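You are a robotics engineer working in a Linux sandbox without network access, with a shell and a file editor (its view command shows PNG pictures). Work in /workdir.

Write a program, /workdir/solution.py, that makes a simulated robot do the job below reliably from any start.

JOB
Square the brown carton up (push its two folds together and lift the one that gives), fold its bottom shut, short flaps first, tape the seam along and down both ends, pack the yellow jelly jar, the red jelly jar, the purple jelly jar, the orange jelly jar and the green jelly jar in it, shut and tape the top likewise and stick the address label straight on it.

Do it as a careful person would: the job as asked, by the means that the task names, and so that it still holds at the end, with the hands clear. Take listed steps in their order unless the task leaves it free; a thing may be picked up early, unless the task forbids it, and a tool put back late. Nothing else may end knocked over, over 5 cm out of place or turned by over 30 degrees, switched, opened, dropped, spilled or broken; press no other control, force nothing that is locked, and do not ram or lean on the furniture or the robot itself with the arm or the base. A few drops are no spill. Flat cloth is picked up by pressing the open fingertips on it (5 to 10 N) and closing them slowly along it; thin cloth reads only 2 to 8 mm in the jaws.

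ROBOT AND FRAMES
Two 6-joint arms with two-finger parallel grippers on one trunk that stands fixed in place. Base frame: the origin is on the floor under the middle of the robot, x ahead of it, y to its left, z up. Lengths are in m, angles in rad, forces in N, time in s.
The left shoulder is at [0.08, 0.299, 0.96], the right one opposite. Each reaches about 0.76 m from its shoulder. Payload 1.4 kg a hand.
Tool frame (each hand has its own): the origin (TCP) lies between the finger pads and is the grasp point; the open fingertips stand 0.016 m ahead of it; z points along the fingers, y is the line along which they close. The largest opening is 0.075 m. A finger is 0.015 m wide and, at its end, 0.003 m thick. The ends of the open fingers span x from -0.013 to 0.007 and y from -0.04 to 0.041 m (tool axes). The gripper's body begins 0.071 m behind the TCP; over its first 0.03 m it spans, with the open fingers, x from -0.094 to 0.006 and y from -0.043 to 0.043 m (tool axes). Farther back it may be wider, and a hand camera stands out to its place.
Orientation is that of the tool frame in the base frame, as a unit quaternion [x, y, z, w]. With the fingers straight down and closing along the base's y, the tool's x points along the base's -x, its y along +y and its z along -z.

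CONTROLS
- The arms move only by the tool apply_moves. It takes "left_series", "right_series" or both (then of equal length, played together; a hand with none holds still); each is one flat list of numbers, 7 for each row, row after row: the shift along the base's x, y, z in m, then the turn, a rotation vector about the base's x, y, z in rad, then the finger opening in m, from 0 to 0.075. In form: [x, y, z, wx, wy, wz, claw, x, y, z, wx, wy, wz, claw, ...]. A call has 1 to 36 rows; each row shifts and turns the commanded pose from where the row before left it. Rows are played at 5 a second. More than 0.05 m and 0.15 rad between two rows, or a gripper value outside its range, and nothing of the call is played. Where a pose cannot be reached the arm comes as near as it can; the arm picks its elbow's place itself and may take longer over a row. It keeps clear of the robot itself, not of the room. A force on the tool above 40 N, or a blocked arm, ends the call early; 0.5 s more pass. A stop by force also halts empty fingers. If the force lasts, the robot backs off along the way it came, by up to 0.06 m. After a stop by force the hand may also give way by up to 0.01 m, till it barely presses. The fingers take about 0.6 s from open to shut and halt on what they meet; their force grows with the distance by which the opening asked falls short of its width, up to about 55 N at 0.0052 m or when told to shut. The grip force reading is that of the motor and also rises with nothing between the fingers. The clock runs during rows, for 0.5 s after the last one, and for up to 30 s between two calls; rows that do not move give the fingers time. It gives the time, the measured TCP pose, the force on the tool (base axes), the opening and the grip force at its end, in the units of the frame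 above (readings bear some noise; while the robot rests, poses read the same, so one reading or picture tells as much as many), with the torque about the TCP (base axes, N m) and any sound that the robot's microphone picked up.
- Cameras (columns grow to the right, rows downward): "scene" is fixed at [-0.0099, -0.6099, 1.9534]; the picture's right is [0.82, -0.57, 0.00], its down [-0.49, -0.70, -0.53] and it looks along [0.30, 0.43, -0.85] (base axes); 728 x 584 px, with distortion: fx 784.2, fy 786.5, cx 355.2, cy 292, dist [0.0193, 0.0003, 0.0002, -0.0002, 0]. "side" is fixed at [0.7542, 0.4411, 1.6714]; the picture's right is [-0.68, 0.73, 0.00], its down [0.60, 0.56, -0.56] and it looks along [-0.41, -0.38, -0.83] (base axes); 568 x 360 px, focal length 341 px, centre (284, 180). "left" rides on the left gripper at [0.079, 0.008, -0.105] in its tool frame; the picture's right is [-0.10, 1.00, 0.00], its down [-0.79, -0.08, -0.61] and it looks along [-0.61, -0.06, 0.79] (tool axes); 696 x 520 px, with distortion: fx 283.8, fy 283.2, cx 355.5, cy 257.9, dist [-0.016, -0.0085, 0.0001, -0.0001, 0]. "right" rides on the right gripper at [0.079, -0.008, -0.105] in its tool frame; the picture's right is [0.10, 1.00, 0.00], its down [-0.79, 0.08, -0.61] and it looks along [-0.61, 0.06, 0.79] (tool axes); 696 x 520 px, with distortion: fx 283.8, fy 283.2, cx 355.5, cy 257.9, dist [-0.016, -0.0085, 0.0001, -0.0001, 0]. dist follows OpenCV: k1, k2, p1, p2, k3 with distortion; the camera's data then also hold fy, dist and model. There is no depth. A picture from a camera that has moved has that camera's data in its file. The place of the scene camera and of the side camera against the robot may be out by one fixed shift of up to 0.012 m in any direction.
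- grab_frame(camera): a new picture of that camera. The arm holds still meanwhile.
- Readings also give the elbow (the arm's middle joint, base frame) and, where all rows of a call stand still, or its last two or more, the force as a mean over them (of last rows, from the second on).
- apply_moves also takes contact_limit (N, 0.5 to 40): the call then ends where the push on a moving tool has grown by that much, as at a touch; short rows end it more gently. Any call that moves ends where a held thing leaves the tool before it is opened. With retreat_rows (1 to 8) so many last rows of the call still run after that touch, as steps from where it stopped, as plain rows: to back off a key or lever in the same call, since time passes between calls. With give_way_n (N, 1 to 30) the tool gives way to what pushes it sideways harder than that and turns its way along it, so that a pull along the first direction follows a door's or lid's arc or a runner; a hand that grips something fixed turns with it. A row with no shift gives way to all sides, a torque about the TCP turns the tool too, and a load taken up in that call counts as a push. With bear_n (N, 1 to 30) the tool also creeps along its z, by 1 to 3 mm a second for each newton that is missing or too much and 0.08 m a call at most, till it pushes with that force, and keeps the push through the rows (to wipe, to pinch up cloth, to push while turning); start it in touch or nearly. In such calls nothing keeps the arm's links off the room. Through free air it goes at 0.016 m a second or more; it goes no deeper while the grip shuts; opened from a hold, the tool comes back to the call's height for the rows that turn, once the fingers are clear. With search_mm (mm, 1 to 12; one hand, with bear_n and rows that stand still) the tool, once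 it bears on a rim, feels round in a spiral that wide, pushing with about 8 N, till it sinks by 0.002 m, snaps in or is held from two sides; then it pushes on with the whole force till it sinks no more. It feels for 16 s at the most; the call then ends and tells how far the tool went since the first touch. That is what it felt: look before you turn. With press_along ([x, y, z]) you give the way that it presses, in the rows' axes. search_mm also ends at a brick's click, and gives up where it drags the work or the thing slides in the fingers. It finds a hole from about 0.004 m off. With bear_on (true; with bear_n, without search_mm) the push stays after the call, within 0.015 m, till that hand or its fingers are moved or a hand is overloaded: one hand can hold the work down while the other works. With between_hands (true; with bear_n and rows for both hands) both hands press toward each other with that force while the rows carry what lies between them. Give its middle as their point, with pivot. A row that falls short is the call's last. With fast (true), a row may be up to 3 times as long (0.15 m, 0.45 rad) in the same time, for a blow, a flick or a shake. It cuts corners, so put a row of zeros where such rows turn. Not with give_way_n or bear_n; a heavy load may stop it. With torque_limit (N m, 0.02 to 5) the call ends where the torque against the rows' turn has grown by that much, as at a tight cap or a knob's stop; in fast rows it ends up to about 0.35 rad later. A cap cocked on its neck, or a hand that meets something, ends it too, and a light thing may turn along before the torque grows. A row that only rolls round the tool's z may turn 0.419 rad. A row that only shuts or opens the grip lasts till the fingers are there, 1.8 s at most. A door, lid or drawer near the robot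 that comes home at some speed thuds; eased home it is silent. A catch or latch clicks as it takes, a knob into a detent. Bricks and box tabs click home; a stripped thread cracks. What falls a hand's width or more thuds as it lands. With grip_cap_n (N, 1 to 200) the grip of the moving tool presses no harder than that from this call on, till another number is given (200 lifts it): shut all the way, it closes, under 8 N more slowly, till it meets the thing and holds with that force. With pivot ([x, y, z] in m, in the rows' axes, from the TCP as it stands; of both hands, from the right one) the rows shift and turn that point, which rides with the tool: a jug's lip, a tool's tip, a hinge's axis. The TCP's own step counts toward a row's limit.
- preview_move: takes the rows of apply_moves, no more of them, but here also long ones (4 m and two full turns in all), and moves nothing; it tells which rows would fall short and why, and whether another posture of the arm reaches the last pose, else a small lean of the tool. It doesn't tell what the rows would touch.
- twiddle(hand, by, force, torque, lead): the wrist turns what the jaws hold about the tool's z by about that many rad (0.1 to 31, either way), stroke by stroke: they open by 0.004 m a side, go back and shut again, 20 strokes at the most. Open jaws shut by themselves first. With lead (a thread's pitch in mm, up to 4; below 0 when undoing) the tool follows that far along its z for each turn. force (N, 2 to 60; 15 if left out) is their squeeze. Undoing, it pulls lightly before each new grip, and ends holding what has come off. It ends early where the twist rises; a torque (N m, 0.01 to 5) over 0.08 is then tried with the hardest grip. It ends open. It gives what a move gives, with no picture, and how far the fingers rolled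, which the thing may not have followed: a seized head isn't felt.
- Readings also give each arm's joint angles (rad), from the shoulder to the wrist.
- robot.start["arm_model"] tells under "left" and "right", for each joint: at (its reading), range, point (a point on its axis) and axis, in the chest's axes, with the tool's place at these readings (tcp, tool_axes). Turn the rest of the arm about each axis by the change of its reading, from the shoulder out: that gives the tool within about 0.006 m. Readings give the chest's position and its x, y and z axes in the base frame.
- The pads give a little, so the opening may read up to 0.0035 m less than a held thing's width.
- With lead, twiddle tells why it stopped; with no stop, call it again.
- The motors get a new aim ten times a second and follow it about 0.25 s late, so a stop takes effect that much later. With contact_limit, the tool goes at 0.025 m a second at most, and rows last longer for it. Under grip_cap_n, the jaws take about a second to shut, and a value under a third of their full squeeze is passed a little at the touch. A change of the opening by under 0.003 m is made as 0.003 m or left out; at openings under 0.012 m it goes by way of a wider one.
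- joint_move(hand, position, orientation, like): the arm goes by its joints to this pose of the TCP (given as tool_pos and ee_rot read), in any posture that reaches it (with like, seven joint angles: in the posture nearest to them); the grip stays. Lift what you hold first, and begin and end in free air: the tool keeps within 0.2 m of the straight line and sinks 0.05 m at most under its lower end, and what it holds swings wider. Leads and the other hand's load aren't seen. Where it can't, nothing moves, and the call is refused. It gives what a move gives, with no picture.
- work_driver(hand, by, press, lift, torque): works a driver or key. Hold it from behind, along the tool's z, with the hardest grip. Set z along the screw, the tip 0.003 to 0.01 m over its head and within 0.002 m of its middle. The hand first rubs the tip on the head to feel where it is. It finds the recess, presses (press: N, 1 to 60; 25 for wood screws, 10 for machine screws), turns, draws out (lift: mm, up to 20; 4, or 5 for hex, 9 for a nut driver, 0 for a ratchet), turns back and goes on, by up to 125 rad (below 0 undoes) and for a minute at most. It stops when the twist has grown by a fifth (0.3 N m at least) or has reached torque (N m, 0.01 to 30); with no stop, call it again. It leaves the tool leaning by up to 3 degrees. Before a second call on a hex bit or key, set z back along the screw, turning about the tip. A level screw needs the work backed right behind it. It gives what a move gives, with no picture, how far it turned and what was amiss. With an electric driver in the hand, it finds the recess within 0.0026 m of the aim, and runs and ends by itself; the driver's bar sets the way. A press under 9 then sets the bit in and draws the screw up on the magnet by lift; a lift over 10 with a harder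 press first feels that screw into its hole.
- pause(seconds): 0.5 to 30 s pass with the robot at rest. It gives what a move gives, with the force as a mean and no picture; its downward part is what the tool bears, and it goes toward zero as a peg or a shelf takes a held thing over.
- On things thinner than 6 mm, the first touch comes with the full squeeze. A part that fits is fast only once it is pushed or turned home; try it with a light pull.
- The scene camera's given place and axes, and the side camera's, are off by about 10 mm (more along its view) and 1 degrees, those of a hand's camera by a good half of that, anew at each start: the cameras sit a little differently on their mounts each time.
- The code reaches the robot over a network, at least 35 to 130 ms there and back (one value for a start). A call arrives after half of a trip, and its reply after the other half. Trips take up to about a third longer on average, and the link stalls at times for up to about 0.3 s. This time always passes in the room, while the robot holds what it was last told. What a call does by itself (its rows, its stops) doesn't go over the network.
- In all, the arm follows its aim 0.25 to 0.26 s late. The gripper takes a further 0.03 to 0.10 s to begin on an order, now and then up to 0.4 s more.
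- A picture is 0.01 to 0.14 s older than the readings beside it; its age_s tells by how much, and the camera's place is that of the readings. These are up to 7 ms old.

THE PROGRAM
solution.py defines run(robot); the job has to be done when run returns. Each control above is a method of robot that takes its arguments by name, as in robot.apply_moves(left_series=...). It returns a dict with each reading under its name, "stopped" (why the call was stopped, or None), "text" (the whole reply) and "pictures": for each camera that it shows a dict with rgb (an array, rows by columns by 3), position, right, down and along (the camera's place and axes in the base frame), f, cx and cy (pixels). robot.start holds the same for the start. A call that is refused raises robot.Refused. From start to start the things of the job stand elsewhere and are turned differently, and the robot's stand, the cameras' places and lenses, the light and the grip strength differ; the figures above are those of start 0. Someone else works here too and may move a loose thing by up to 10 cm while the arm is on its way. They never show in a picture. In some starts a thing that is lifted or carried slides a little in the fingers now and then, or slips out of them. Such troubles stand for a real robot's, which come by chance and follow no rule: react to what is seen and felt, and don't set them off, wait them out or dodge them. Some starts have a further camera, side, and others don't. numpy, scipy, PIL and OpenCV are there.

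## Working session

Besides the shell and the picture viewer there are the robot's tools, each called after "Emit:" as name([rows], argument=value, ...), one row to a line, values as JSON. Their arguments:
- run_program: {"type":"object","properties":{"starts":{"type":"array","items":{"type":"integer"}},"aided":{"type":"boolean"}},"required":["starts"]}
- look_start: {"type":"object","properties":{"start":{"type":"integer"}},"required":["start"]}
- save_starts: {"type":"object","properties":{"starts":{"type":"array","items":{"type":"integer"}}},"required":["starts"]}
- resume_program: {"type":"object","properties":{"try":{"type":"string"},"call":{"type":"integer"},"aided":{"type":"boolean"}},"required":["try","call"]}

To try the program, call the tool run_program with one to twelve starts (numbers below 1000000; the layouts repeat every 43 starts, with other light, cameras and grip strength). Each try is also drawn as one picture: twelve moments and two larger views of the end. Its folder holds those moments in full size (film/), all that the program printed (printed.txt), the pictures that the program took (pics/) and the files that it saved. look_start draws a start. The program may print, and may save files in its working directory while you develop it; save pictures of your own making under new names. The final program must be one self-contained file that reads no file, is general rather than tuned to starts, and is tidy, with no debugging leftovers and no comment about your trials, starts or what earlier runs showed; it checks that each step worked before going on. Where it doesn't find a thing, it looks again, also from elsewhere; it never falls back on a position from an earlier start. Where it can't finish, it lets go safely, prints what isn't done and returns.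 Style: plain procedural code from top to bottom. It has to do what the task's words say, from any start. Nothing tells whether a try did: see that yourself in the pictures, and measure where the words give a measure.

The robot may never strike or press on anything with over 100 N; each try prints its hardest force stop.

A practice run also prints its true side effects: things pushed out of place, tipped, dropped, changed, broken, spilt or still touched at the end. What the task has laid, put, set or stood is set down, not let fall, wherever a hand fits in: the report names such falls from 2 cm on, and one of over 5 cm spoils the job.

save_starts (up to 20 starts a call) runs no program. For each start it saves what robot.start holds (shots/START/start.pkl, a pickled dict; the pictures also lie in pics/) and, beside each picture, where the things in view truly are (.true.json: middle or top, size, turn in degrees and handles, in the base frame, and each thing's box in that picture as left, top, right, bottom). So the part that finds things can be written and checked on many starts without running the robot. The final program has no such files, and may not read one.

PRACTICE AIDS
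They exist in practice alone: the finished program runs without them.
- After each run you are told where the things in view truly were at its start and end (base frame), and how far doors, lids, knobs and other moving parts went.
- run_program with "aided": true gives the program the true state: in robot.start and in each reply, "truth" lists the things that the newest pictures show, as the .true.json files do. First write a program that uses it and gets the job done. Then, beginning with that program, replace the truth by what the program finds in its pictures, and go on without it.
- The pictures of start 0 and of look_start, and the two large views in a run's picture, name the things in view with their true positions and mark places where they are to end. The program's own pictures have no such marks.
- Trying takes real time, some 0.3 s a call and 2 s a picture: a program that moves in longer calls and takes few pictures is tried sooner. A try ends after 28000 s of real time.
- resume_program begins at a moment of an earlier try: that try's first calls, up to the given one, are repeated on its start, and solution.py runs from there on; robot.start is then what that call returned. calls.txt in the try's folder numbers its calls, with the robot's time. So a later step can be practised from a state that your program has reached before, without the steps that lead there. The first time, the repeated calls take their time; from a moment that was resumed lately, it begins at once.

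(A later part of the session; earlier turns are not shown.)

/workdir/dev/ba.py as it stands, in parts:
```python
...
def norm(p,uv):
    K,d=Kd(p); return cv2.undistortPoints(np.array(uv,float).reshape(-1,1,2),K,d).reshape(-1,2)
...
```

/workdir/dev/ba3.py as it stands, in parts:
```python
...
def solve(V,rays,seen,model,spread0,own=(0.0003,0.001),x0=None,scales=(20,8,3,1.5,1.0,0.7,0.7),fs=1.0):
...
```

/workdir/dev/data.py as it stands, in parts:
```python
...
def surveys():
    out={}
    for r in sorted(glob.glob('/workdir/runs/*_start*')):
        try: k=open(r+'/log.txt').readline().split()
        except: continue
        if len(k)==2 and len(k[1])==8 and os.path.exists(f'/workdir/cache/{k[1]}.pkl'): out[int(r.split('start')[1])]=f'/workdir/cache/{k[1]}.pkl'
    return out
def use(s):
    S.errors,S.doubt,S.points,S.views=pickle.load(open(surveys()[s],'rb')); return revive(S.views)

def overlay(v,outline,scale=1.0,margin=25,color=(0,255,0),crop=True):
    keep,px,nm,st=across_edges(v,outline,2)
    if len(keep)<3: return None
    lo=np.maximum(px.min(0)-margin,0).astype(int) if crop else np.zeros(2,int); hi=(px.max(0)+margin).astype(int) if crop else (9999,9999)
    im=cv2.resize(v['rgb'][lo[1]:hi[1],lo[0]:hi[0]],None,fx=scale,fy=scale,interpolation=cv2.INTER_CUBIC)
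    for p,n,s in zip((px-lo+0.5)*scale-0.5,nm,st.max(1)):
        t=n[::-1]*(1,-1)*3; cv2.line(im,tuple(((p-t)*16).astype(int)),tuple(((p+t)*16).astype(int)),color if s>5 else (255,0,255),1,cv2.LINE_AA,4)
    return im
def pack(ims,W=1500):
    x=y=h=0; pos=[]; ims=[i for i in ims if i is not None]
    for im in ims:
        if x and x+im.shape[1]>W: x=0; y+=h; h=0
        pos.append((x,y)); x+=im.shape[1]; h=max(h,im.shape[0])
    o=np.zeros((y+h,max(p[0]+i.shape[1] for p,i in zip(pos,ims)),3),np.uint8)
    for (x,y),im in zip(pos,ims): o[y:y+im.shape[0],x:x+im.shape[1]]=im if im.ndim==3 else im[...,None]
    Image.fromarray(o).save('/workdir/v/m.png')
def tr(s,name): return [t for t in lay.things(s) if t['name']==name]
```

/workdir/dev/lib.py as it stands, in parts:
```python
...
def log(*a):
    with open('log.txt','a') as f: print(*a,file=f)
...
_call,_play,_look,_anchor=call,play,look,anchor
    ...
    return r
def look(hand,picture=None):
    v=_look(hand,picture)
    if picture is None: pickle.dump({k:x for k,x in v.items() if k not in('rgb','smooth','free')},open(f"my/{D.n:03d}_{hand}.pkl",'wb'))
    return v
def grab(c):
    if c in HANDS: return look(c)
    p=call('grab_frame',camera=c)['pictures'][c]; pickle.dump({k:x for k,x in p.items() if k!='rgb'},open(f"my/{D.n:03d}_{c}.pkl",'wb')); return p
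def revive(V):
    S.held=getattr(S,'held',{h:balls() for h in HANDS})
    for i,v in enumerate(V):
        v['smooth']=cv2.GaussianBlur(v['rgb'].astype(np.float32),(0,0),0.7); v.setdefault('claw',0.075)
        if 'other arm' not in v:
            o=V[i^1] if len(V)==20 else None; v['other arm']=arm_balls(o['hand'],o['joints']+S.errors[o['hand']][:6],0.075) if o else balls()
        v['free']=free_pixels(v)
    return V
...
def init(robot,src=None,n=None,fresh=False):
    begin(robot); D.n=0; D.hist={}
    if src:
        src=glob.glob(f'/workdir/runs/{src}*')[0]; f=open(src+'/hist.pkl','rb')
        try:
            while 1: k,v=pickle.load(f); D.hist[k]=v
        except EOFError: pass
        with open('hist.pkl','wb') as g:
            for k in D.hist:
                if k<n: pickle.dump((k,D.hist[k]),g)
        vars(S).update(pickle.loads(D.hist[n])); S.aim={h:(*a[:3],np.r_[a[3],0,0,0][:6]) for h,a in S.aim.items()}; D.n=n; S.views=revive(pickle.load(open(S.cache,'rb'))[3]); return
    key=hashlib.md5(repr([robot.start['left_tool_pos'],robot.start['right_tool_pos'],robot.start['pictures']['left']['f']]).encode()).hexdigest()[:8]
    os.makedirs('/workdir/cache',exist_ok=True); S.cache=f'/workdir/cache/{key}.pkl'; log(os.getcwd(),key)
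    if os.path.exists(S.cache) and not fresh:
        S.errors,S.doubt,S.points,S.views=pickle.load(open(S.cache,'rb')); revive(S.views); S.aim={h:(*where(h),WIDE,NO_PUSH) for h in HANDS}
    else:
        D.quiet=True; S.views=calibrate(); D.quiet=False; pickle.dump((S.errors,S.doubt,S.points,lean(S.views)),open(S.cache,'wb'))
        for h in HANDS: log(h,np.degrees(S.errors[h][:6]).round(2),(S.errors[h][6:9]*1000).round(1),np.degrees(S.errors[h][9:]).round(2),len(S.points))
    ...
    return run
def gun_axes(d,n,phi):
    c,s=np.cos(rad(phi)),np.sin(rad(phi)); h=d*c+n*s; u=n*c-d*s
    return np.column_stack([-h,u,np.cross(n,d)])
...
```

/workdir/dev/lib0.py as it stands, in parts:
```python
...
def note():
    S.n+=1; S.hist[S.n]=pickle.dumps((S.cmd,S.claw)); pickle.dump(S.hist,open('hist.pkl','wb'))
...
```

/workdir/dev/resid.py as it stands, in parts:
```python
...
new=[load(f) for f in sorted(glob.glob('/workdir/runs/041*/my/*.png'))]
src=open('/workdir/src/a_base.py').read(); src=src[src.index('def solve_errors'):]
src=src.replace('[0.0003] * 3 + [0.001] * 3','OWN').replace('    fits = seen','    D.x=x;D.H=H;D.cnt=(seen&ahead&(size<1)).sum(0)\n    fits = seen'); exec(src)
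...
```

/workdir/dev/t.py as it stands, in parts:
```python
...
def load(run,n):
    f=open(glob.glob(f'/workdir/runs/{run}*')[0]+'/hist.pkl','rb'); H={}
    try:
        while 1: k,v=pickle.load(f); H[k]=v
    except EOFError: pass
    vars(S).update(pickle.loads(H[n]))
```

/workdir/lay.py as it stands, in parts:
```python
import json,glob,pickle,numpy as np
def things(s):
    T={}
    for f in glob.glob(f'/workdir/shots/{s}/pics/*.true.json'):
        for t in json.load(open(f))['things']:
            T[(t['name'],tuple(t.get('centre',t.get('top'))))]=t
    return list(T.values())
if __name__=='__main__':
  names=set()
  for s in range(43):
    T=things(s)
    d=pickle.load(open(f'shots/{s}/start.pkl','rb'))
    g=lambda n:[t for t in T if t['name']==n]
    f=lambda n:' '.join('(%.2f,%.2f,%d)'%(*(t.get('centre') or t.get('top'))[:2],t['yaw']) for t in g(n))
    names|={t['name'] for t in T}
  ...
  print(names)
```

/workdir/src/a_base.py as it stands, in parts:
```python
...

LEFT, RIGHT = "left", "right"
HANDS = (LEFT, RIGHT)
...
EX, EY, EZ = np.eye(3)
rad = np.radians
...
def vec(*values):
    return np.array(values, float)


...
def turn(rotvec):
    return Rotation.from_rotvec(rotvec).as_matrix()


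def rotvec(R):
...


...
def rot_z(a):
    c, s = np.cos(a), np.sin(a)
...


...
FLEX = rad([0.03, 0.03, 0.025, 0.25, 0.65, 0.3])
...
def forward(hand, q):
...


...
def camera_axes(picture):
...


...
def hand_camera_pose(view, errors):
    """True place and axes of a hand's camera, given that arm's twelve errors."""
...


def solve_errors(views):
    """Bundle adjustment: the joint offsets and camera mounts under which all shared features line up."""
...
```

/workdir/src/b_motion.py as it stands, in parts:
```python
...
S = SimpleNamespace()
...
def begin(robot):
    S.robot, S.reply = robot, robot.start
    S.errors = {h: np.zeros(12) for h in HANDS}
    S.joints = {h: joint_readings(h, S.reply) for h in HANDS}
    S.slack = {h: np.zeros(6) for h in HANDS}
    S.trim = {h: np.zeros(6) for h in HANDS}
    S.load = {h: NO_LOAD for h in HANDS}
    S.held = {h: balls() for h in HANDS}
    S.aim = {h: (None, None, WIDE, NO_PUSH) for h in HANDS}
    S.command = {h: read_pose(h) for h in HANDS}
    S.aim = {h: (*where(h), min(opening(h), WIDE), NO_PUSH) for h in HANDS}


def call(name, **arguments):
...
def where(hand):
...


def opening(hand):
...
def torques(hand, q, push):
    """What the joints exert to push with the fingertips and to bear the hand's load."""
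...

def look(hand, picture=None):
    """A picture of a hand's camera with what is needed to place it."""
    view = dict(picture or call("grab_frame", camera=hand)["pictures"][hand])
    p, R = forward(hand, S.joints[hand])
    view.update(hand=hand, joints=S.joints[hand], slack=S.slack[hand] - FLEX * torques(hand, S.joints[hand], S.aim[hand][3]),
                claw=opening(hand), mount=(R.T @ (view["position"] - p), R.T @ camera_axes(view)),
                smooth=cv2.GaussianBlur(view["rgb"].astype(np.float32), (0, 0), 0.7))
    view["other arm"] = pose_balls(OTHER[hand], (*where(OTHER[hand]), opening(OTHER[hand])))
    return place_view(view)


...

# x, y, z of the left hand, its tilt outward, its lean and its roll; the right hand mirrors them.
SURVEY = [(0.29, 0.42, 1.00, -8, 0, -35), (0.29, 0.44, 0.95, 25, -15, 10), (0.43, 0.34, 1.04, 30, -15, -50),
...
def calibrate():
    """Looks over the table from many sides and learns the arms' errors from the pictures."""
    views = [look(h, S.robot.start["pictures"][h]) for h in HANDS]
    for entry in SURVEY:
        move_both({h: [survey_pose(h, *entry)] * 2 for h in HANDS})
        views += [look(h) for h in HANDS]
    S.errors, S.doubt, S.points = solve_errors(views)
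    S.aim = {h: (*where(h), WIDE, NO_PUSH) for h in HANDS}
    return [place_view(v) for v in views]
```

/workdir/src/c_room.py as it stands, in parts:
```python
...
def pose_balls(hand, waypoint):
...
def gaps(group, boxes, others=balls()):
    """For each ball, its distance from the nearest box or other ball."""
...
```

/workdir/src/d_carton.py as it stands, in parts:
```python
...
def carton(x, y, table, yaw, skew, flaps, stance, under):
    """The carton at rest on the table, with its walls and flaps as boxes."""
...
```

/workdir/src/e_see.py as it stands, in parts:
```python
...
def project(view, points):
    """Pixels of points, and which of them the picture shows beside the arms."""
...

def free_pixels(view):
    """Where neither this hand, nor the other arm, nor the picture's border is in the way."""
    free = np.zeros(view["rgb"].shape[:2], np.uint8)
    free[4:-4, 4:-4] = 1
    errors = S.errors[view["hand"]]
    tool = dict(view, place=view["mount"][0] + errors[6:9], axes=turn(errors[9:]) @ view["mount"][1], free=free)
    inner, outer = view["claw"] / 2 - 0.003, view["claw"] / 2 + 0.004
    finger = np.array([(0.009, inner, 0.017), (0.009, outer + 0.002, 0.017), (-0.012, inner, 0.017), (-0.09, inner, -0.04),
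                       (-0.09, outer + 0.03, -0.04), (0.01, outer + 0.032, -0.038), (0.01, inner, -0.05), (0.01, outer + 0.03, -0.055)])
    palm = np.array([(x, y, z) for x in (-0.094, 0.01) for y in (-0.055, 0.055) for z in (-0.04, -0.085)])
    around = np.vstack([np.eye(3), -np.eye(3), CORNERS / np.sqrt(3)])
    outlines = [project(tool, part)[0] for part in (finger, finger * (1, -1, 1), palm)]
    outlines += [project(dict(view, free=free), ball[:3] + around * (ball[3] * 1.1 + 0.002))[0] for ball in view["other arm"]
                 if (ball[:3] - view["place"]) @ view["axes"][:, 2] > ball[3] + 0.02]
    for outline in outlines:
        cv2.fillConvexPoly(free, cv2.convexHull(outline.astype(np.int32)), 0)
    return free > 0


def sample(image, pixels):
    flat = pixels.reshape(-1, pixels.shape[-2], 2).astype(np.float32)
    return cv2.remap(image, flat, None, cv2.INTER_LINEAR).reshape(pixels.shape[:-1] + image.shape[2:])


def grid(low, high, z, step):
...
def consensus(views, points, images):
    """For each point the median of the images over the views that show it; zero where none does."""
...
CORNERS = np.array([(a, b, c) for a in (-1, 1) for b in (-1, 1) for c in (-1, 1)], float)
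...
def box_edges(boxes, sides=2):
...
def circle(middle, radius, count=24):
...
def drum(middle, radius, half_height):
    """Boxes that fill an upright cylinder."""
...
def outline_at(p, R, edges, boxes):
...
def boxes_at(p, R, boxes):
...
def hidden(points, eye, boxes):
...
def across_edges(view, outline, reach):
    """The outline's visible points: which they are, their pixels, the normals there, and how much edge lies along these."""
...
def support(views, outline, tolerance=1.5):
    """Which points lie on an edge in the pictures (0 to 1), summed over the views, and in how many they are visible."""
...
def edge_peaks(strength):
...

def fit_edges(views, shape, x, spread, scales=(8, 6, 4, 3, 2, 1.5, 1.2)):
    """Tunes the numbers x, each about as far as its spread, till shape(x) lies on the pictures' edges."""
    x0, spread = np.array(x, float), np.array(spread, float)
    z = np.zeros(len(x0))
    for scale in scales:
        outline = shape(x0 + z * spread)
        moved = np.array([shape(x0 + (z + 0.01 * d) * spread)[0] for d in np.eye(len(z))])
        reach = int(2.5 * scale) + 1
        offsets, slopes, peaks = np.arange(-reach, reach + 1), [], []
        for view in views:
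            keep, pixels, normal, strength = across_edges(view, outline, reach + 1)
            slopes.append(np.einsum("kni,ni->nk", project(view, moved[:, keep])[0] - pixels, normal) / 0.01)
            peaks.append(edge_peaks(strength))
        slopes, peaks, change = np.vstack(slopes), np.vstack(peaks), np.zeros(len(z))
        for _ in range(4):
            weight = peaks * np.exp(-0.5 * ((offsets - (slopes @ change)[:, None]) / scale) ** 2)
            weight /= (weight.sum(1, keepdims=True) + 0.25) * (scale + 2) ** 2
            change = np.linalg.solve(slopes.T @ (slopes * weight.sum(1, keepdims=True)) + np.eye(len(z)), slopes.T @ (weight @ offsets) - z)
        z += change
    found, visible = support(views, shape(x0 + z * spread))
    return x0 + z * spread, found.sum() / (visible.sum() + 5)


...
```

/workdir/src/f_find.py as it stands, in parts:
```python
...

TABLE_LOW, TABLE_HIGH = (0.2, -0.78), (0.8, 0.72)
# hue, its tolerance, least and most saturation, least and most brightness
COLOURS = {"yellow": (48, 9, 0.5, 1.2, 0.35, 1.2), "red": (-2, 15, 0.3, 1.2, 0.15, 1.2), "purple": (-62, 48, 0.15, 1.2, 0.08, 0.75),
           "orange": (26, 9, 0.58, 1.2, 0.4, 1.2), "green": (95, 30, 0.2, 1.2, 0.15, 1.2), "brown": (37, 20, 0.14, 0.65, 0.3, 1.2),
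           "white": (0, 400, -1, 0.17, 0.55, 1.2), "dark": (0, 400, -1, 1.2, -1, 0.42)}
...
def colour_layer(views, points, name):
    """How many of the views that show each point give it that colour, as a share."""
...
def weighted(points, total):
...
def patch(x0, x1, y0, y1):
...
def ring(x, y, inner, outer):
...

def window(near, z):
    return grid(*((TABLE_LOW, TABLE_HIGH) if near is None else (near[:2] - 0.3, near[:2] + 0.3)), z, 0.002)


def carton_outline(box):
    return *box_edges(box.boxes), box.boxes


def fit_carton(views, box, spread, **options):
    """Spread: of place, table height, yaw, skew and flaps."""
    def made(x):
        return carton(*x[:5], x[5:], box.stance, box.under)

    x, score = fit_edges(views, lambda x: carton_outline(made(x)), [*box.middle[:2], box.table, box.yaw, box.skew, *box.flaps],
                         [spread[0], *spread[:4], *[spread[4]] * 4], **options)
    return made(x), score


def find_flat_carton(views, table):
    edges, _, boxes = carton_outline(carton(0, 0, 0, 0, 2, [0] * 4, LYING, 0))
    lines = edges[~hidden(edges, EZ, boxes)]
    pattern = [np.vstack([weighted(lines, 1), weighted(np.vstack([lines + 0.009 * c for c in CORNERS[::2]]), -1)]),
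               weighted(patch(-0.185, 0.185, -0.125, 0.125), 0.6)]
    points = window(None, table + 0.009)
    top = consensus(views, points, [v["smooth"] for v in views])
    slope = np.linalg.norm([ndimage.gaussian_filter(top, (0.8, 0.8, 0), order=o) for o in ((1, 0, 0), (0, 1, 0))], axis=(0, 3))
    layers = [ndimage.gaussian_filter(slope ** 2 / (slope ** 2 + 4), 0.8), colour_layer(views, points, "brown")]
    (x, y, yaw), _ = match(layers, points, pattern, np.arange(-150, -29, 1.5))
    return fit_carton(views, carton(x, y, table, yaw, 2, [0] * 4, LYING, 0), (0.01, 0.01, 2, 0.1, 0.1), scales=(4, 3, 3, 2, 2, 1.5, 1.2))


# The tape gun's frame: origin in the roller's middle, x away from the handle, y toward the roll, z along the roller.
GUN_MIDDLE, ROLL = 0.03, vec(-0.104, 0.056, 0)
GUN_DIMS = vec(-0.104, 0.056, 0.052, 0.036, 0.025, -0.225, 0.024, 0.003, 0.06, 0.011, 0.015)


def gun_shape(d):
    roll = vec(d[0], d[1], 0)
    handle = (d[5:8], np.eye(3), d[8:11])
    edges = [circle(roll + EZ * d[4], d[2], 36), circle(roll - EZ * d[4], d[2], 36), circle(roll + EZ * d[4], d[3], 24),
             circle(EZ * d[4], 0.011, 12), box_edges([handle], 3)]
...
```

View /workdir/v/m.png

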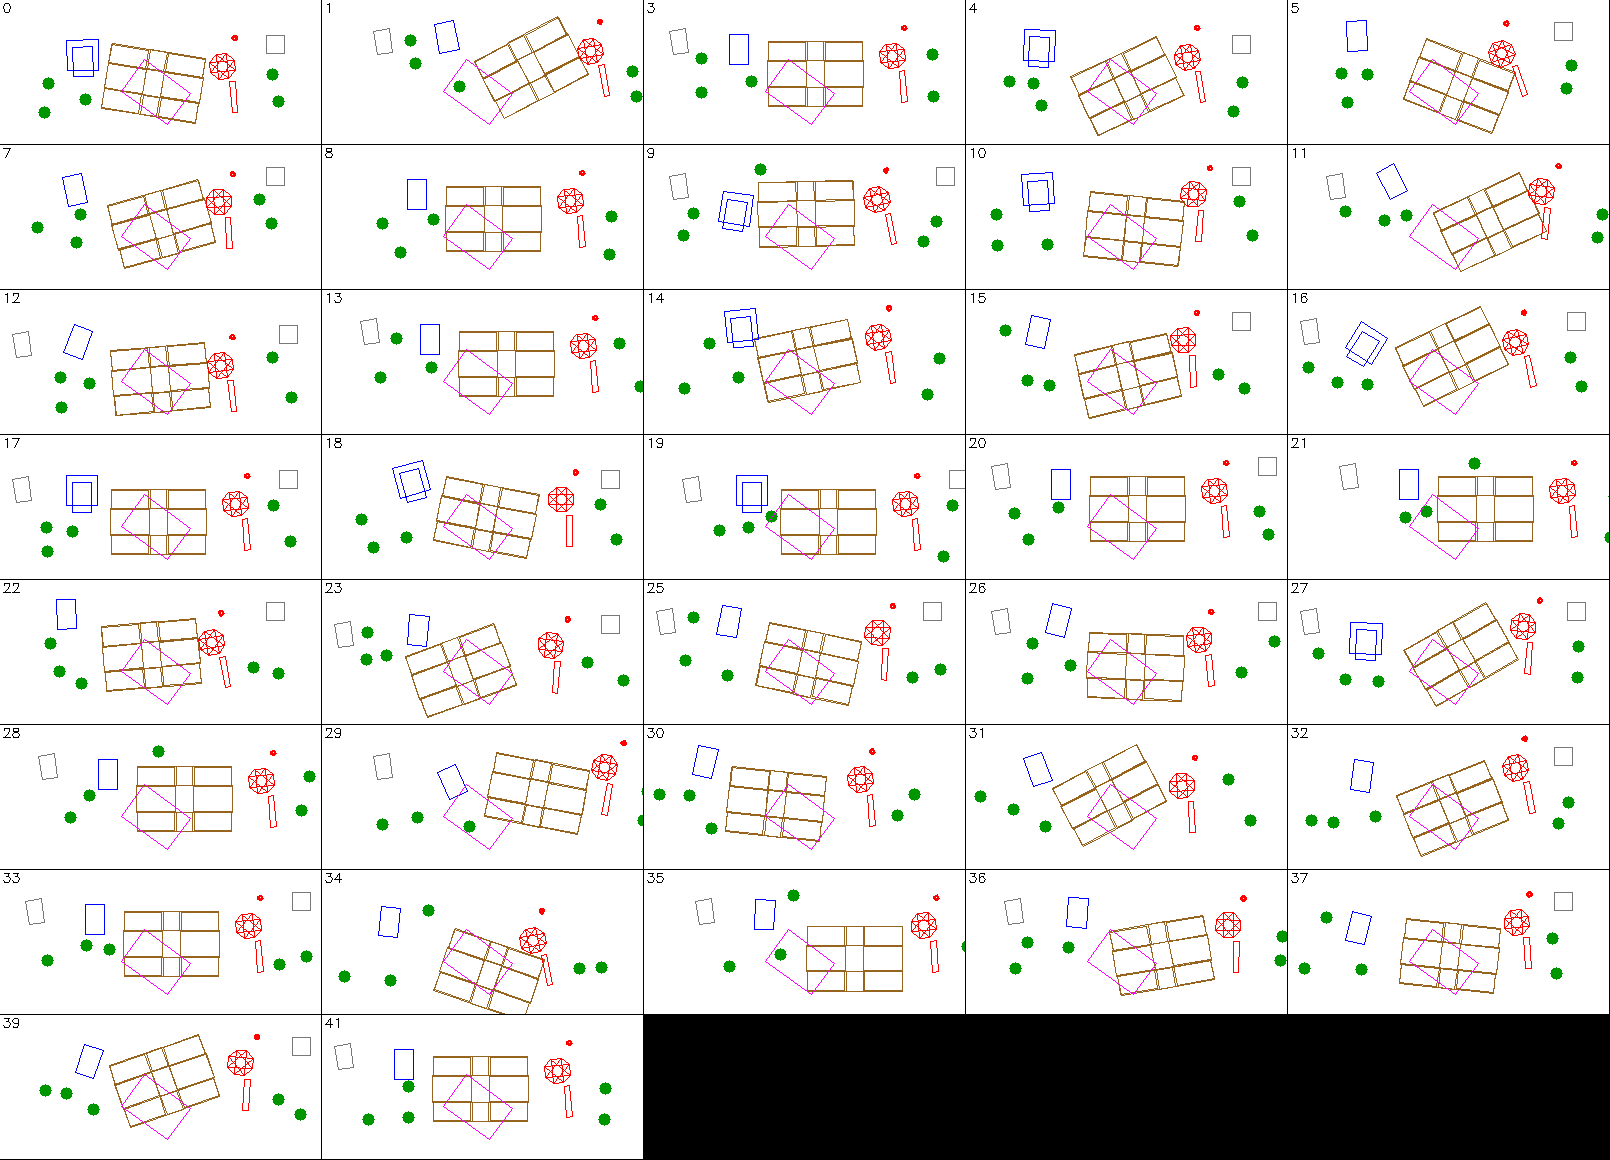

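```bash
cd /workdir && python3 - <<'E'
import re
s=open('src/b_motion.py').read()
a=s.index('def look(hand'); b=s.index('# x, y, z of the left hand')
s=s[:a]+'''def look(camera, picture=None):
    """A picture with what is needed to place it."""
    view = dict(picture or call("grab_frame", camera=camera)["pictures"][camera], hand=camera)
    view["smooth"] = cv2.GaussianBlur(view["rgb"].astype(np.float32), (0, 0), 0.7)
    view["arms"] = np.vstack([pose_balls(h, (*where(h), opening(h))) for h in HANDS if h != camera])
    if camera in HANDS:
        q = S.joints[camera]
        p, R = forward(camera, q)
        view.update(joints=q, slack=S.slack[camera] - FLEX * torques(camera, q, S.aim[camera][3]), claw=opening(camera),
                    mount=(R.T @ (view["position"] - p), R.T @ camera_axes(view)))
    return place_view(view)


def place_view(view):
    errors = S.errors[view["hand"]]
    if view["hand"] in HANDS:
        view["place"], view["axes"] = hand_camera_pose(view, errors)
    else:
        view["place"], view["axes"] = view["position"] + errors[:3], turn(errors[3:]) @ camera_axes(view)
    view["free"] = free_pixels(view)
    return view


'''+s[b:]
s=s.replace('''    S.errors = {h: np.zeros(12) for h in HANDS}
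''','''    S.errors = {LEFT: np.zeros(12), RIGHT: np.zeros(12), SCENE: np.zeros(6)}
''').replace('''    S.errors, S.doubt, S.points = solve_errors(views)
''','''    errors, S.doubt, S.points = solve_errors(views)
    S.errors.update(errors)
''')
open('src/b_motion.py','w').write(s)
s=open('src/a_base.py').read()
s=s.replace('LEFT, RIGHT = "left", "right"','LEFT, RIGHT, SCENE = "left", "right", "scene"')
open('src/a_base.py','w').write(s)
s=open('src/e_see.py').read()
a=s.index('def free_pixels'); b=s.index('def sample')
s=s[:a]+'''def free_pixels(view):
    """Where neither the arms nor the picture's border are in the way."""
    free = np.zeros(view["rgb"].shape[:2], np.uint8)
    free[4:-4, 4:-4] = 1
    around = np.vstack([np.eye(3), -np.eye(3), CORNERS / np.sqrt(3)])
    outlines = [project(dict(view, free=free), ball[:3] + around * (ball[3] * 1.1 + 0.002))[0] for ball in view["arms"]
                if (ball[:3] - view["place"]) @ view["axes"][:, 2] > ball[3] + 0.02]
    if view["hand"] in HANDS:
        errors = S.errors[view["hand"]]
        tool = dict(view, place=view["mount"][0] + errors[6:9], axes=turn(errors[9:]) @ view["mount"][1], free=free)
        inner, outer = view["claw"] / 2 - 0.003, view["claw"] / 2 + 0.004
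        finger = np.array([(0.009, inner, 0.017), (0.009, outer + 0.002, 0.017), (-0.012, inner, 0.017), (-0.09, inner, -0.04),
                           (-0.09, outer + 0.03, -0.04), (0.01, outer + 0.032, -0.038), (0.01, inner, -0.05), (0.01, outer + 0.03, -0.055)])
        palm = np.array([(x, y, z) for x in (-0.094, 0.01) for y in (-0.055, 0.055) for z in (-0.04, -0.085)])
        outlines += [project(tool, part)[0] for part in (finger, finger * (1, -1, 1), palm)]
    for outline in outlines:
        cv2.fillConvexPoly(free, cv2.convexHull(outline.astype(np.int32)), 0)
    return free > 0


'''+s[b:]
a=s.index('def fit_edges')
s=s[:a]+'''def agreement(views, outline, tolerance=1.5):
    found, visible = support(views, outline, tolerance)
    return found.sum() / (visible.sum() + 5)


def fit_edges(views, shape, x, spread, scales=(4, 3, 3, 2, 1.5, 1.2)):
    """Tunes the numbers x, each about as far as its spread, till shape(x) lies on the pictures' edges."""
    x0, spread = np.array(x, float), np.array(spread, float)
    z = np.zeros(len(x0))
    for scale in scales:
        outline = shape(x0 + z * spread)
        moved = np.array([shape(x0 + (z + 0.01 * d) * spread)[0] for d in np.eye(len(z))])
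        reach = int(2.5 * scale) + 1
        offsets, slopes, peaks = np.arange(-reach, reach + 1), [], []
        for view in views:
            keep, pixels, normal, strength = across_edges(view, outline, reach + 1)
            slopes.append(np.einsum("kni,ni->nk", project(view, moved[:, keep])[0] - pixels, normal) / 0.01)
            peaks.append(edge_peaks(strength))
        slopes, peaks, change = np.vstack(slopes), np.vstack(peaks), np.zeros(len(z))
        for _ in range(4):
            weight = peaks * np.exp(-0.5 * ((offsets - (slopes @ change)[:, None]) / scale) ** 2)
            weight /= (weight.sum(1, keepdims=True) + 0.25) * (scale + 2) ** 2
            change = np.linalg.solve(slopes.T @ (slopes * weight.sum(1, keepdims=True)) + np.eye(len(z)), slopes.T @ (weight @ offsets) - z)
        z += change
    return x0 + z * spread, agreement(views, shape(x0 + z * spread))


def best_matches(layers, points, pattern, yaws, count):
    """Slides and turns a pattern (for each top-down layer, rows of x, y and weight); gives x, y, yaw and score of its best places."""
    step = points[1, 0, 0] - points[0, 0, 0]
    size = int(max(np.hypot(*rows[:, :2].T).max() for rows in pattern) / step) + 2
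    best, best_yaw = np.full((2, *points.shape[:2]), -1.0)
    for yaw in yaws:
        score = 0
        for layer, rows in zip(layers, pattern):
            kernel = np.zeros((2 * size + 1, 2 * size + 1), np.float32)
            np.add.at(kernel, tuple(np.round(rows[:, :2] @ rot_z(rad(yaw))[:2, :2].T / step).astype(int).T + size), rows[:, 2])
            score = score + cv2.filter2D(layer.astype(np.float32), -1, kernel, borderType=cv2.BORDER_CONSTANT)
        best_yaw[score > best], best = yaw, np.maximum(best, score)
    peaks = np.dstack([points[..., :2], best_yaw, best])[best == ndimage.maximum_filter(best, 7)]
    return peaks[np.argsort(-peaks[:, 3])[:count]]
'''
open('src/e_see.py','w').write(s)

s=open('src/f_find.py').read()
a=s.index('def window')
s=s[:a]+'''def window(near, z):
    return grid(*((TABLE_LOW, TABLE_HIGH) if near is None else (near[:2] - 0.3, near[:2] + 0.3)), z, 0.002)


# The tape gun's frame: origin in the roller's middle, x away from the handle, y toward the roll, z along the roller.
# A jar's origin is in its foot; the label's is in its middle, with x toward the feeder's back.
GUN, LABEL, JARS = "tape gun", "address label", ("yellow", "red", "purple", "orange", "green")
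ROLL, HANDLE = vec(-0.104, 0.056, 0), (vec(-0.227, 0.025, 0), np.eye(3), vec(0.063, 0.009, 0.0145))
JAR_RADIUS, JAR_HEIGHT, LABEL_HALF = 0.025, 0.065, vec(0.057, 0.038, 0)


def kind(height, edges, boxes, layer, patterns, yaws, spread):
    """How a thing lies on the table, its edges and body, and the colours that it shows from above at the layer's height."""
    return SimpleNamespace(height=height, edges=edges, boxes=boxes, layer=layer, patterns=patterns, yaws=yaws, spread=spread)


FEEDER_RIM = np.vstack([patch(-0.025, 0.075, 0.042, 0.056), patch(-0.025, 0.075, -0.056, -0.042), patch(0.062, 0.078, -0.042, 0.042)])
KINDS = {name: kind(0, [circle(EZ * JAR_HEIGHT, 0.0234), circle(EZ * 0.0525, 0.0234)], drum(EZ * JAR_HEIGHT / 2, 0.024, JAR_HEIGHT / 2), 0.062,
                    {name: [weighted(ring(0, 0, 0, 0.023), 1), weighted(ring(0, 0, 0.028, 0.038), -0.7)]}, [0], (0.005, 0.005, 0.001, 0.01))
         for name in JARS}
KINDS[GUN] = kind(0.029, [circle(ROLL + s * 0.025 * EZ, r, n) for s in (-1, 1) for r, n in ((0.053, 36), (0.0366, 24))]
                  + [circle(s * 0.025 * EZ, 0.011, 12) for s in (-1, 1)] + [box_edges([HANDLE], 3)],
                  [HANDLE] + drum(ROLL, 0.053, 0.025) + drum(0 * EZ, 0.011, 0.025), 0.05,
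                  {"red": [weighted(ring(*ROLL[:2], 0, 0.034), 0.5), weighted(ring(*ROLL[:2], 0.04, 0.05), -0.4),
                           weighted(patch(-0.28, -0.17, 0.015, 0.033), 0.5), weighted(patch(-0.28, -0.17, -0.01, 0.002), -0.2),
                           weighted(patch(-0.28, -0.17, 0.046, 0.058), -0.2)]}, np.arange(-60, 61, 2), (0.01, 0.01, 0.002, 3))
KINDS[LABEL] = kind(0.075, [box_edges([(0 * EZ, np.eye(3), LABEL_HALF)])], [(vec(0.026, 0, -0.039), np.eye(3), vec(0.059, 0.06, 0.036))], 0.075,
                    {"white": [weighted(patch(-0.055, 0.055, -0.036, 0.036), 0.6), weighted(FEEDER_RIM, -0.3)], "dark": [weighted(FEEDER_RIM, 0.4)]},
                    np.arange(-70, 71, 2), (0.01, 0.01, 0.002, 3))


def thing(name, p, R):
    return SimpleNamespace(p=p, R=R, boxes=boxes_at(p, R, KINDS[name].boxes))


def thing_outline(name, p, R):
    points, ways, boxes = outline_at(p, R, KINDS[name].edges, KINDS[name].boxes)
    return points, ways, boxes + (S.box.boxes if S.box and S.box.skew > 10 else [])


def find_thing(views, name, near=None):
    """The thing where it stands on the table, or None."""
    sort = KINDS[name]
    points = window(near, S.table + sort.layer)
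    layers = [colour_layer(views, points, colour) for colour in sort.patterns]
    others = [box for other, known in S.things.items() if other != name and near is None for box in known.boxes]
    vacant = gaps(np.dstack([points[..., :2], points[..., 2] * 0 + S.table + 0.03, points[..., 2] * 0]), others) > 0.008
    pattern = [np.vstack(rows) for rows in sort.patterns.values()]
    found, least = None, 0.42
    for x, y, yaw, rough in best_matches([layer * vacant for layer in layers], points, pattern, sort.yaws, 4):
        for off in (0, 0.006, -0.006)[:3 if name == LABEL else 1] if rough > 0.12 else ():
            start = vec(x, y, S.table + sort.height) + off * rot_z(rad(yaw))[:, 0]
            fit, score = fit_edges(views, lambda v: thing_outline(name, v[:3], rot_z(rad(v[3]))), [*start, yaw], sort.spread)
            if score + 0.3 * min(rough - 0.45, 0) > least:
                found, least = thing(name, fit[:3], rot_z(rad(fit[3]))), score + 0.3 * min(rough - 0.45, 0)
    note(name, round(least, 2))
    return found


def carton_outline(box):
    return *box_edges(box.boxes), box.boxes


def numbers(box):
    return vec(*box.middle[:2], box.table, box.yaw, box.skew, *box.flaps)


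def remade(box, x):
    return carton(*x[:5], x[5:], box.stance, box.under)


def fit_carton(views, box, spread):
    x, score = fit_edges(views, lambda v: carton_outline(remade(box, v)), numbers(box), spread)
    return remade(box, x), score


def find_flat_carton(views, table, table_spread):
    edges, _, boxes = carton_outline(carton(0, 0, 0, 0, 2, [0] * 4, LYING, 0))
    lines = edges[~hidden(edges, EZ, boxes)]
    pattern = [np.vstack([weighted(lines, 1), weighted(np.vstack([lines + 0.009 * c for c in CORNERS[::2]]), -1)]),
               weighted(patch(-0.185, 0.185, -0.125, 0.125), 0.6)]
    points = window(None, table + 0.009)
    top = consensus(views, points, [v["smooth"] for v in views])
    slope = np.linalg.norm([ndimage.gaussian_filter(top, (0.8, 0.8, 0), order=o) for o in ((1, 0, 0), (0, 1, 0))], axis=(0, 3))
    layers = [ndimage.gaussian_filter(slope ** 2 / (slope ** 2 + 4), 0.8), colour_layer(views, points, "brown")]
    fits = [fit_carton(views, carton(x, y, table, yaw, 2, [0] * 4, LYING, 0), [0.01, 0.01, table_spread, 2] + [0.1] * 5)
            for x, y, yaw, _ in best_matches(layers, points, pattern, np.arange(-150, -29, 1.5), 3)]
    box, score = max(fits, key=lambda fit: fit[1])
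    note("flat", round(score, 2))
    return box if score > 0.45 else None


def place_scene_camera(view):
    """Learns the fixed camera's errors from the edges of the things that the hands' cameras have found."""
    parts = [carton_outline(S.box)] + [thing_outline(name, t.p, t.R) for name, t in S.things.items()]
    points, ways, boxes = np.vstack([p[0] for p in parts]), np.vstack([p[1] for p in parts]), [b for p in parts for b in p[2]]
    shown = ~hidden(points, view["place"], boxes)
    points, ways, middle = points[shown] - view["place"], ways[shown], S.box.middle - view["place"]

    def seen_as(x):
        """x: the camera's shift, then its turn beyond that which keeps it on the carton."""
        Q = turn(x[3:] - np.cross(middle, x[:3]) / (middle @ middle))
        return view["place"] + (points - x[:3]) @ Q, ways @ Q, [], Q

    trials = [np.r_[0, 0, 0, view["axes"] @ (a, b, 0)] for a in np.arange(-0.04, 0.041, 0.005) for b in np.arange(-0.04, 0.041, 0.005)]
    trials.sort(key=lambda x: -agreement([view], seen_as(x)[:3], 3))
    x, score = max((fit_edges([view], lambda v: seen_as(v)[:3], x, [0.02] * 6, (5, 4, 3, 3, 2, 2, 1.5, 1.2)) for x in trials[:6]), key=lambda fit: fit[1])
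    S.errors[SCENE] = np.r_[x[:3], rotvec(seen_as(x)[3])]
    note("scene", round(score, 2), S.errors[SCENE])
'''
open('src/f_find.py','w').write(s)

s=open('dev/lib.py').read()
a=s.index("def gun_axes")
s=s[:a]
s=s.replace("def look(hand,picture=None):\n    v=_look(hand,picture)","def note(*a): log(' ',*a)\ndef look(hand,picture=None):\n    v=_look(hand,picture)")
a=s.index("def grab(c)"); b=s.index("def revive")
s=s[:a]+"grab=look\n"+s[b:]
s=s.replace("""        if 'other arm' not in v:
            o=V[i^1] if len(V)==20 else None; v['other arm']=arm_balls""","""        if 'other arm' in v: v['arms']=v['other arm']
        if 'arms' not in v:
            o=V[i^1] if len(V)==20 else None; v['arms']=arm_balls""")
s=s.replace("revive(S.views); S.aim","S.errors[SCENE]=np.zeros(6); revive(S.views); S.aim")
open('dev/lib.py','w').write(s)
E
cp runs/101*/solution.py /tmp/old101.py
cat > /tmp/a.py <<'E'
import sys; sys.path.insert(0,'/workdir/dev')
from data import *
import lib
out=[]; lib.note=lambda *a: out.append(' '.join(map(str,a)))
ims=[]
for s in sorted(surveys()):
    V=use(s); S.errors[SCENE]=np.zeros(6); t0=time.time(); S.box=None; S.things={}; S.box=b=find_flat_carton(V,0.734,0.01); t=tr(s,'brown carton')[0]; S.table=b.table
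    f=b.boxes[6][0]; Q=rot_z(rad(b.yaw-t['yaw'])); m=lambda p:f*(1,1,0)+Q@((vec(*p)-t['centre'])*(1,1,0))
    J=np.array([m(t2['centre']) for t2 in lay.things(s) if t2['name'] in('jelly jar','address label') and 'centre' in t2])
    for n in (GUN,LABEL,*JARS):
        th=find_thing(V,n)
        if th: S.things[n]=th; out.append(f'e{np.linalg.norm((J-th.p)[:,:2],axis=1).min()*1000:.0f} z{(th.p[2]-S.table-KINDS[n].height)*1000:.0f}')
    st=pickle.load(open(f'/workdir/shots/{s}/start.pkl','rb')); v=dict(st['pictures']['scene'],hand=SCENE); v['smooth']=cv2.GaussianBlur(v['rgb'].astype(np.float32),(0,0),0.7)
    v['arms']=np.vstack([V[0]['arms'],V[1]['arms']]); place_view(v); place_scene_camera(v); place_view(v)
    print(s,*out,round(time.time()-t0)); out.clear()
    if s in(17,21,9):
        parts=[carton_outline(S.box)]+[thing_outline(n,t.p,t.R) for n,t in S.things.items()]
        ims.append(overlay(v,(np.vstack([p[0] for p in parts]),np.vstack([p[1] for p in parts]),[b for p in parts for b in p[2]]),1.3,10))
pack(ims,1700)
E
python3 /tmp/a.py
```

```text
0 flat 0.69 tape gun 0.75 e205 z1 address label 0.87 e2 z-2 yellow 0.76 e2 z-0 red 0.76 e2 z-0 purple 0.71 e2 z-1 orange 0.74 e3 z1 green 0.76 e2 z1 scene 0.73 [ 0.026  0.001 -0.003  0.016  0.001  0.014] 28
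1 flat 0.65 tape gun 0.62 e225 z-2 address label 0.87 e2 z-2 yellow 0.77 e2 z-1 red 0.7 e1 z-2 purple 0.74 e2 z-0 orange 0.77 e3 z-0 green 0.74 e3 z-0 scene 0.75 [-0.002  0.005 -0.011 -0.013  0.001  0.038] 27
2 flat 0.71 tape gun 0.72 e185 z0 address label 0.88 e2 z-1 yellow 0.78 e3 z1 red 0.73 e2 z1 purple 0.63 e1 z-3 orange 0.76 e4 z1 green 0.76 e3 z0 scene 0.81 [ 0.016 -0.005 -0.026 -0.006  0.001 -0.017] 26
9 flat 0.7 tape gun 0.72 e285 z1 address label 0.84 e1 z0 yellow 0.7 e3 z-2 red 0.72 e1 z0 purple 0.65 e1 z-0 orange 0.74 e7 z1 green 0.76 e8 z0 scene 0.72 [ 0.011 -0.001 -0.003  0.01   0.017  0.008] 30
17 flat 0.73 tape gun 0.69 e152 z-1 address label 0.83 e3 z1 yellow 0.71 e6 z1 red 0.67 e4 z1 purple 0.66 e5 z1 orange 0.42 green 0.72 e3 z1 scene 0.64 [ 0.043  0.    -0.009  0.016  0.009  0.027] 28
21 flat 0.7 tape gun 0.61 e194 z-1 address label 0.9 e1 z-3 yellow 0.72 e0 z-3 red 0.77 e2 z-0 purple 0.73 e1 z-1 orange 0.76 e5 z0 green 0.77 e5 z0 scene 0.75 [ 0.023 -0.003 -0.005  0.003  0.007 -0.029] 28
29 flat 0.71 tape gun 0.59 e201 z-1 address label 0.83 e3 z-1 yellow 0.69 e3 z0 red 0.72 e2 z0 purple 0.7 e2 z1 orange 0.77 e5 z0 green 0.65 e5 z-0 scene 0.75 [ 0.015 -0.001 -0.001 -0.008  0.033 -0.03 ] 27
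```

View /workdir/v/m.png

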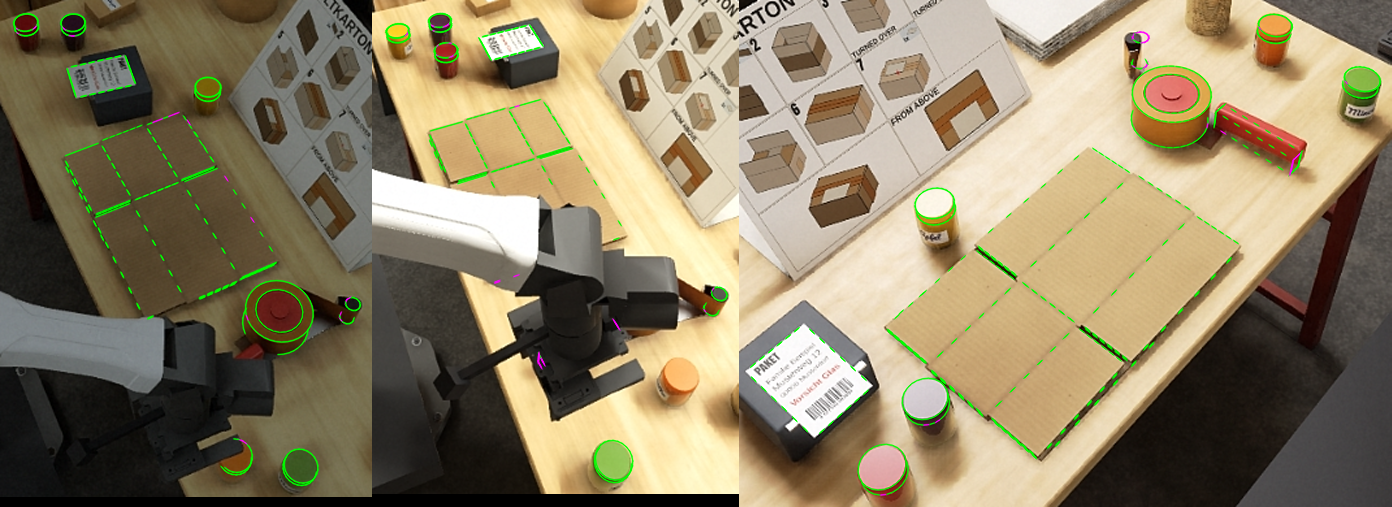

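```bash
cd /workdir && cat > /tmp/b.py <<'E'
import sys; sys.path.insert(0,'/workdir/dev')
from data import *
import lib
lib.note=lambda *a: print(*a)
ims=[]
for s in (17,21):
    V=use(s); S.box=None; S.things={}; S.box=b=find_flat_carton(V,0.734,0.01); S.table=b.table
    g=S.things[GUN]=find_thing(V,GUN)
    if s==21:
        for k in (1,3,5,7,11): ims.append(overlay(V[k],thing_outline(GUN,g.p,g.R),2.2,12))
    else:
        pts=window(None,S.table+0.062); lay_=colour_layer(V,pts,'orange'); print(best_matches([lay_],pts,[np.vstack(KINDS['orange'].patterns['orange'])],[0],5))
        t=tr(s,'brown carton')[0]; f=b.boxes[6][0]; Q=rot_z(rad(b.yaw-t['yaw'])); m=lambda p:f*(1,1,0)+Q@((vec(*p)-t['centre'])*(1,1,0))
        J=[m(t2['centre']) for t2 in tr(s,'jelly jar')]; j=[j for j in J if j[1]<0 and j[0]>0.48][0]; print(j)
        for off in ((0,0,0.065),(-0.05,0.0,0)):
            o=[]
            for v in V:
                px,sh=project(v,(j+EZ*S.table+off)[None])
                if sh[0]: o.append(cv2.cvtColor(v['smooth']/255,cv2.COLOR_RGB2HSV)[int(px[0,1]),int(px[0,0])]*(1,100,100))
            print(np.round(o).astype(int).tolist())
pack(ims,1700)
E
python3 /tmp/b.py
```

```text
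flat 0.73
tape gun 0.69
[[ 0.778  0.422  0.     0.534]
 [ 0.78   0.452  0.     0.528]
 [ 0.78   0.486  0.     0.483]
 [ 0.732  0.696  0.     0.441]
 [ 0.52  -0.41   0.     0.413]]
[ 0.531 -0.414  0.   ]
[[30, 53, 86], [27, 32, 90], [30, 68, 92], [27, 27, 97], [31, 76, 97], [29, 74, 94], [29, 54, 91]]
[[37, 45, 67], [37, 44, 69], [37, 45, 72], [36, 50, 69], [37, 50, 76], [37, 47, 73], [36, 47, 69]]
flat 0.7
tape gun 0.61
```

View /workdir/v/m.png

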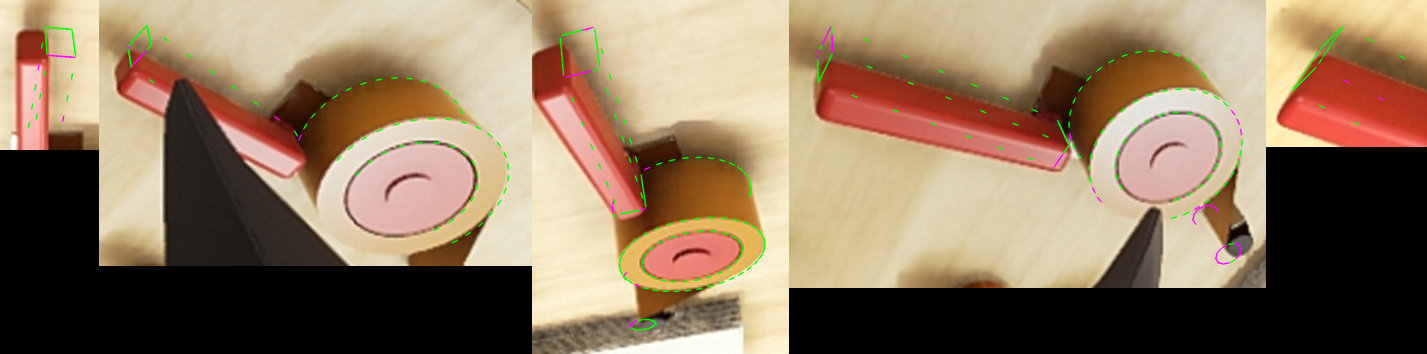

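```bash
cd /workdir && python3 - <<'E'
s=open('src/f_find.py').read()
s=s.replace("TABLE_LOW, TABLE_HIGH = (0.2, -0.78), (0.8, 0.72)","TABLE_LOW, TABLE_HIGH = (0.2, -0.8), (0.8, 0.72)").replace('"orange": (26, 9, 0.58,','"orange": (25, 8, 0.48,')
s=s.replace("def kind(height, edges, boxes, layer, patterns, yaws, spread):","def kind(height, edges, boxes, layer, patterns, yaws, spread, nudges=()):").replace("yaws=yaws, spread=spread)","yaws=yaws, spread=spread, nudges=nudges)")
s=s.replace("np.arange(-60, 61, 2), (0.01, 0.01, 0.002, 3))","np.arange(-60, 61, 2), (0.01, 0.01, 0.002, 3),\n                  [(ROLL - rot_z(rad(a)) @ ROLL, a) for a in (-8, -4, 4, 8)])")
s=s.replace("np.arange(-70, 71, 2), (0.01, 0.01, 0.002, 3))","np.arange(-70, 71, 2), (0.01, 0.01, 0.002, 3), [(0.006 * d, 0) for d in (EX, -EX, EY, -EY)])")
a=s.index("    found, least = None"); b=s.index("def carton_outline")
s=s[:a]+'''    peaks = best_matches([layer * vacant * (points[..., 0] < BACK + 0.05) for layer in layers], points, pattern, sort.yaws, 5)

    def fit(p, yaw, rough):
        x, score = fit_edges(views, lambda v: thing_outline(name, v[:3], rot_z(rad(v[3]))), [*p[:2], S.table + sort.height, yaw], sort.spread)
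        return score + 0.5 * min(rough - 0.4, 0), x[:3], x[3], rough

    _, p, yaw, rough = best = max((fit(peak[:2], *peak[2:]) for peak in peaks), key=lambda f: f[0])
    score, p, yaw, _ = max([best] + [fit(p + rot_z(rad(yaw)) @ by, yaw + a, rough) for by, a in sort.nudges], key=lambda f: f[0])
    note(name, round(score, 2), round(rough, 2))
    return thing(name, p, rot_z(rad(yaw))) if score > 0.45 else None


'''+s[b:]
open('src/f_find.py','w').write(s)
E
sed -i 's/    st=pickle.load.*/    print(s,*out,round(time.time()-t0)); out.clear(); continue/; s/^pack.*//' /tmp/a.py; python3 /tmp/a.py
```

```text
0 flat 0.69 tape gun 0.75 0.84 e205 z1 address label 0.87 0.64 e2 z-2 yellow 0.76 0.8 e2 z-0 red 0.76 0.9 e2 z-0 purple 0.71 0.83 e2 z-1 orange 0.74 0.47 e2 z1 green 0.76 0.62 e2 z1 30
1 flat 0.65 tape gun 0.74 0.76 e233 z-1 address label 0.88 0.69 e2 z-2 yellow 0.77 0.65 e2 z-1 red 0.7 0.79 e1 z-2 purple 0.74 0.73 e2 z-0 orange 0.77 0.79 e3 z-0 green 0.74 0.72 e3 z-0 30
2 flat 0.71 tape gun 0.72 0.83 e185 z0 address label 0.88 0.77 e2 z-1 yellow 0.78 0.83 e3 z1 red 0.73 0.88 e2 z1 purple 0.63 0.68 e1 z-3 orange 0.76 0.72 e4 z1 green 0.76 0.72 e3 z0 28
9 flat 0.7 tape gun 0.72 0.83 e285 z1 address label 0.84 0.91 e1 z0 yellow 0.7 0.76 e3 z-2 red 0.72 0.85 e1 z0 purple 0.65 0.85 e1 z-0 orange 0.74 0.64 e7 z1 green 0.76 0.77 e8 z0 28
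17 flat 0.73 tape gun 0.69 0.78 e152 z-1 address label 0.83 0.71 e3 z1 yellow 0.71 0.7 e6 z1 red 0.67 0.85 e4 z1 purple 0.66 0.76 e5 z1 orange 0.7 0.54 e1 z-1 green 0.72 0.72 e3 z1 29
21 flat 0.7 tape gun 0.74 0.65 e205 z-0 address label 0.9 0.49 e1 z-3 yellow 0.72 0.47 e0 z-3 red 0.77 0.51 e2 z-0 purple 0.73 0.54 e1 z-1 orange 0.76 0.62 e4 z0 green 0.77 0.81 e5 z0 27
29 flat 0.71 tape gun 0.72 0.75 e210 z-1 address label 0.83 0.73 e3 z-1 yellow 0.69 0.64 e3 z0 red 0.72 0.81 e2 z0 purple 0.7 0.86 e2 z1 orange 0.77 0.74 e6 z0 green 0.65 0.62 e5 z-0 27
```

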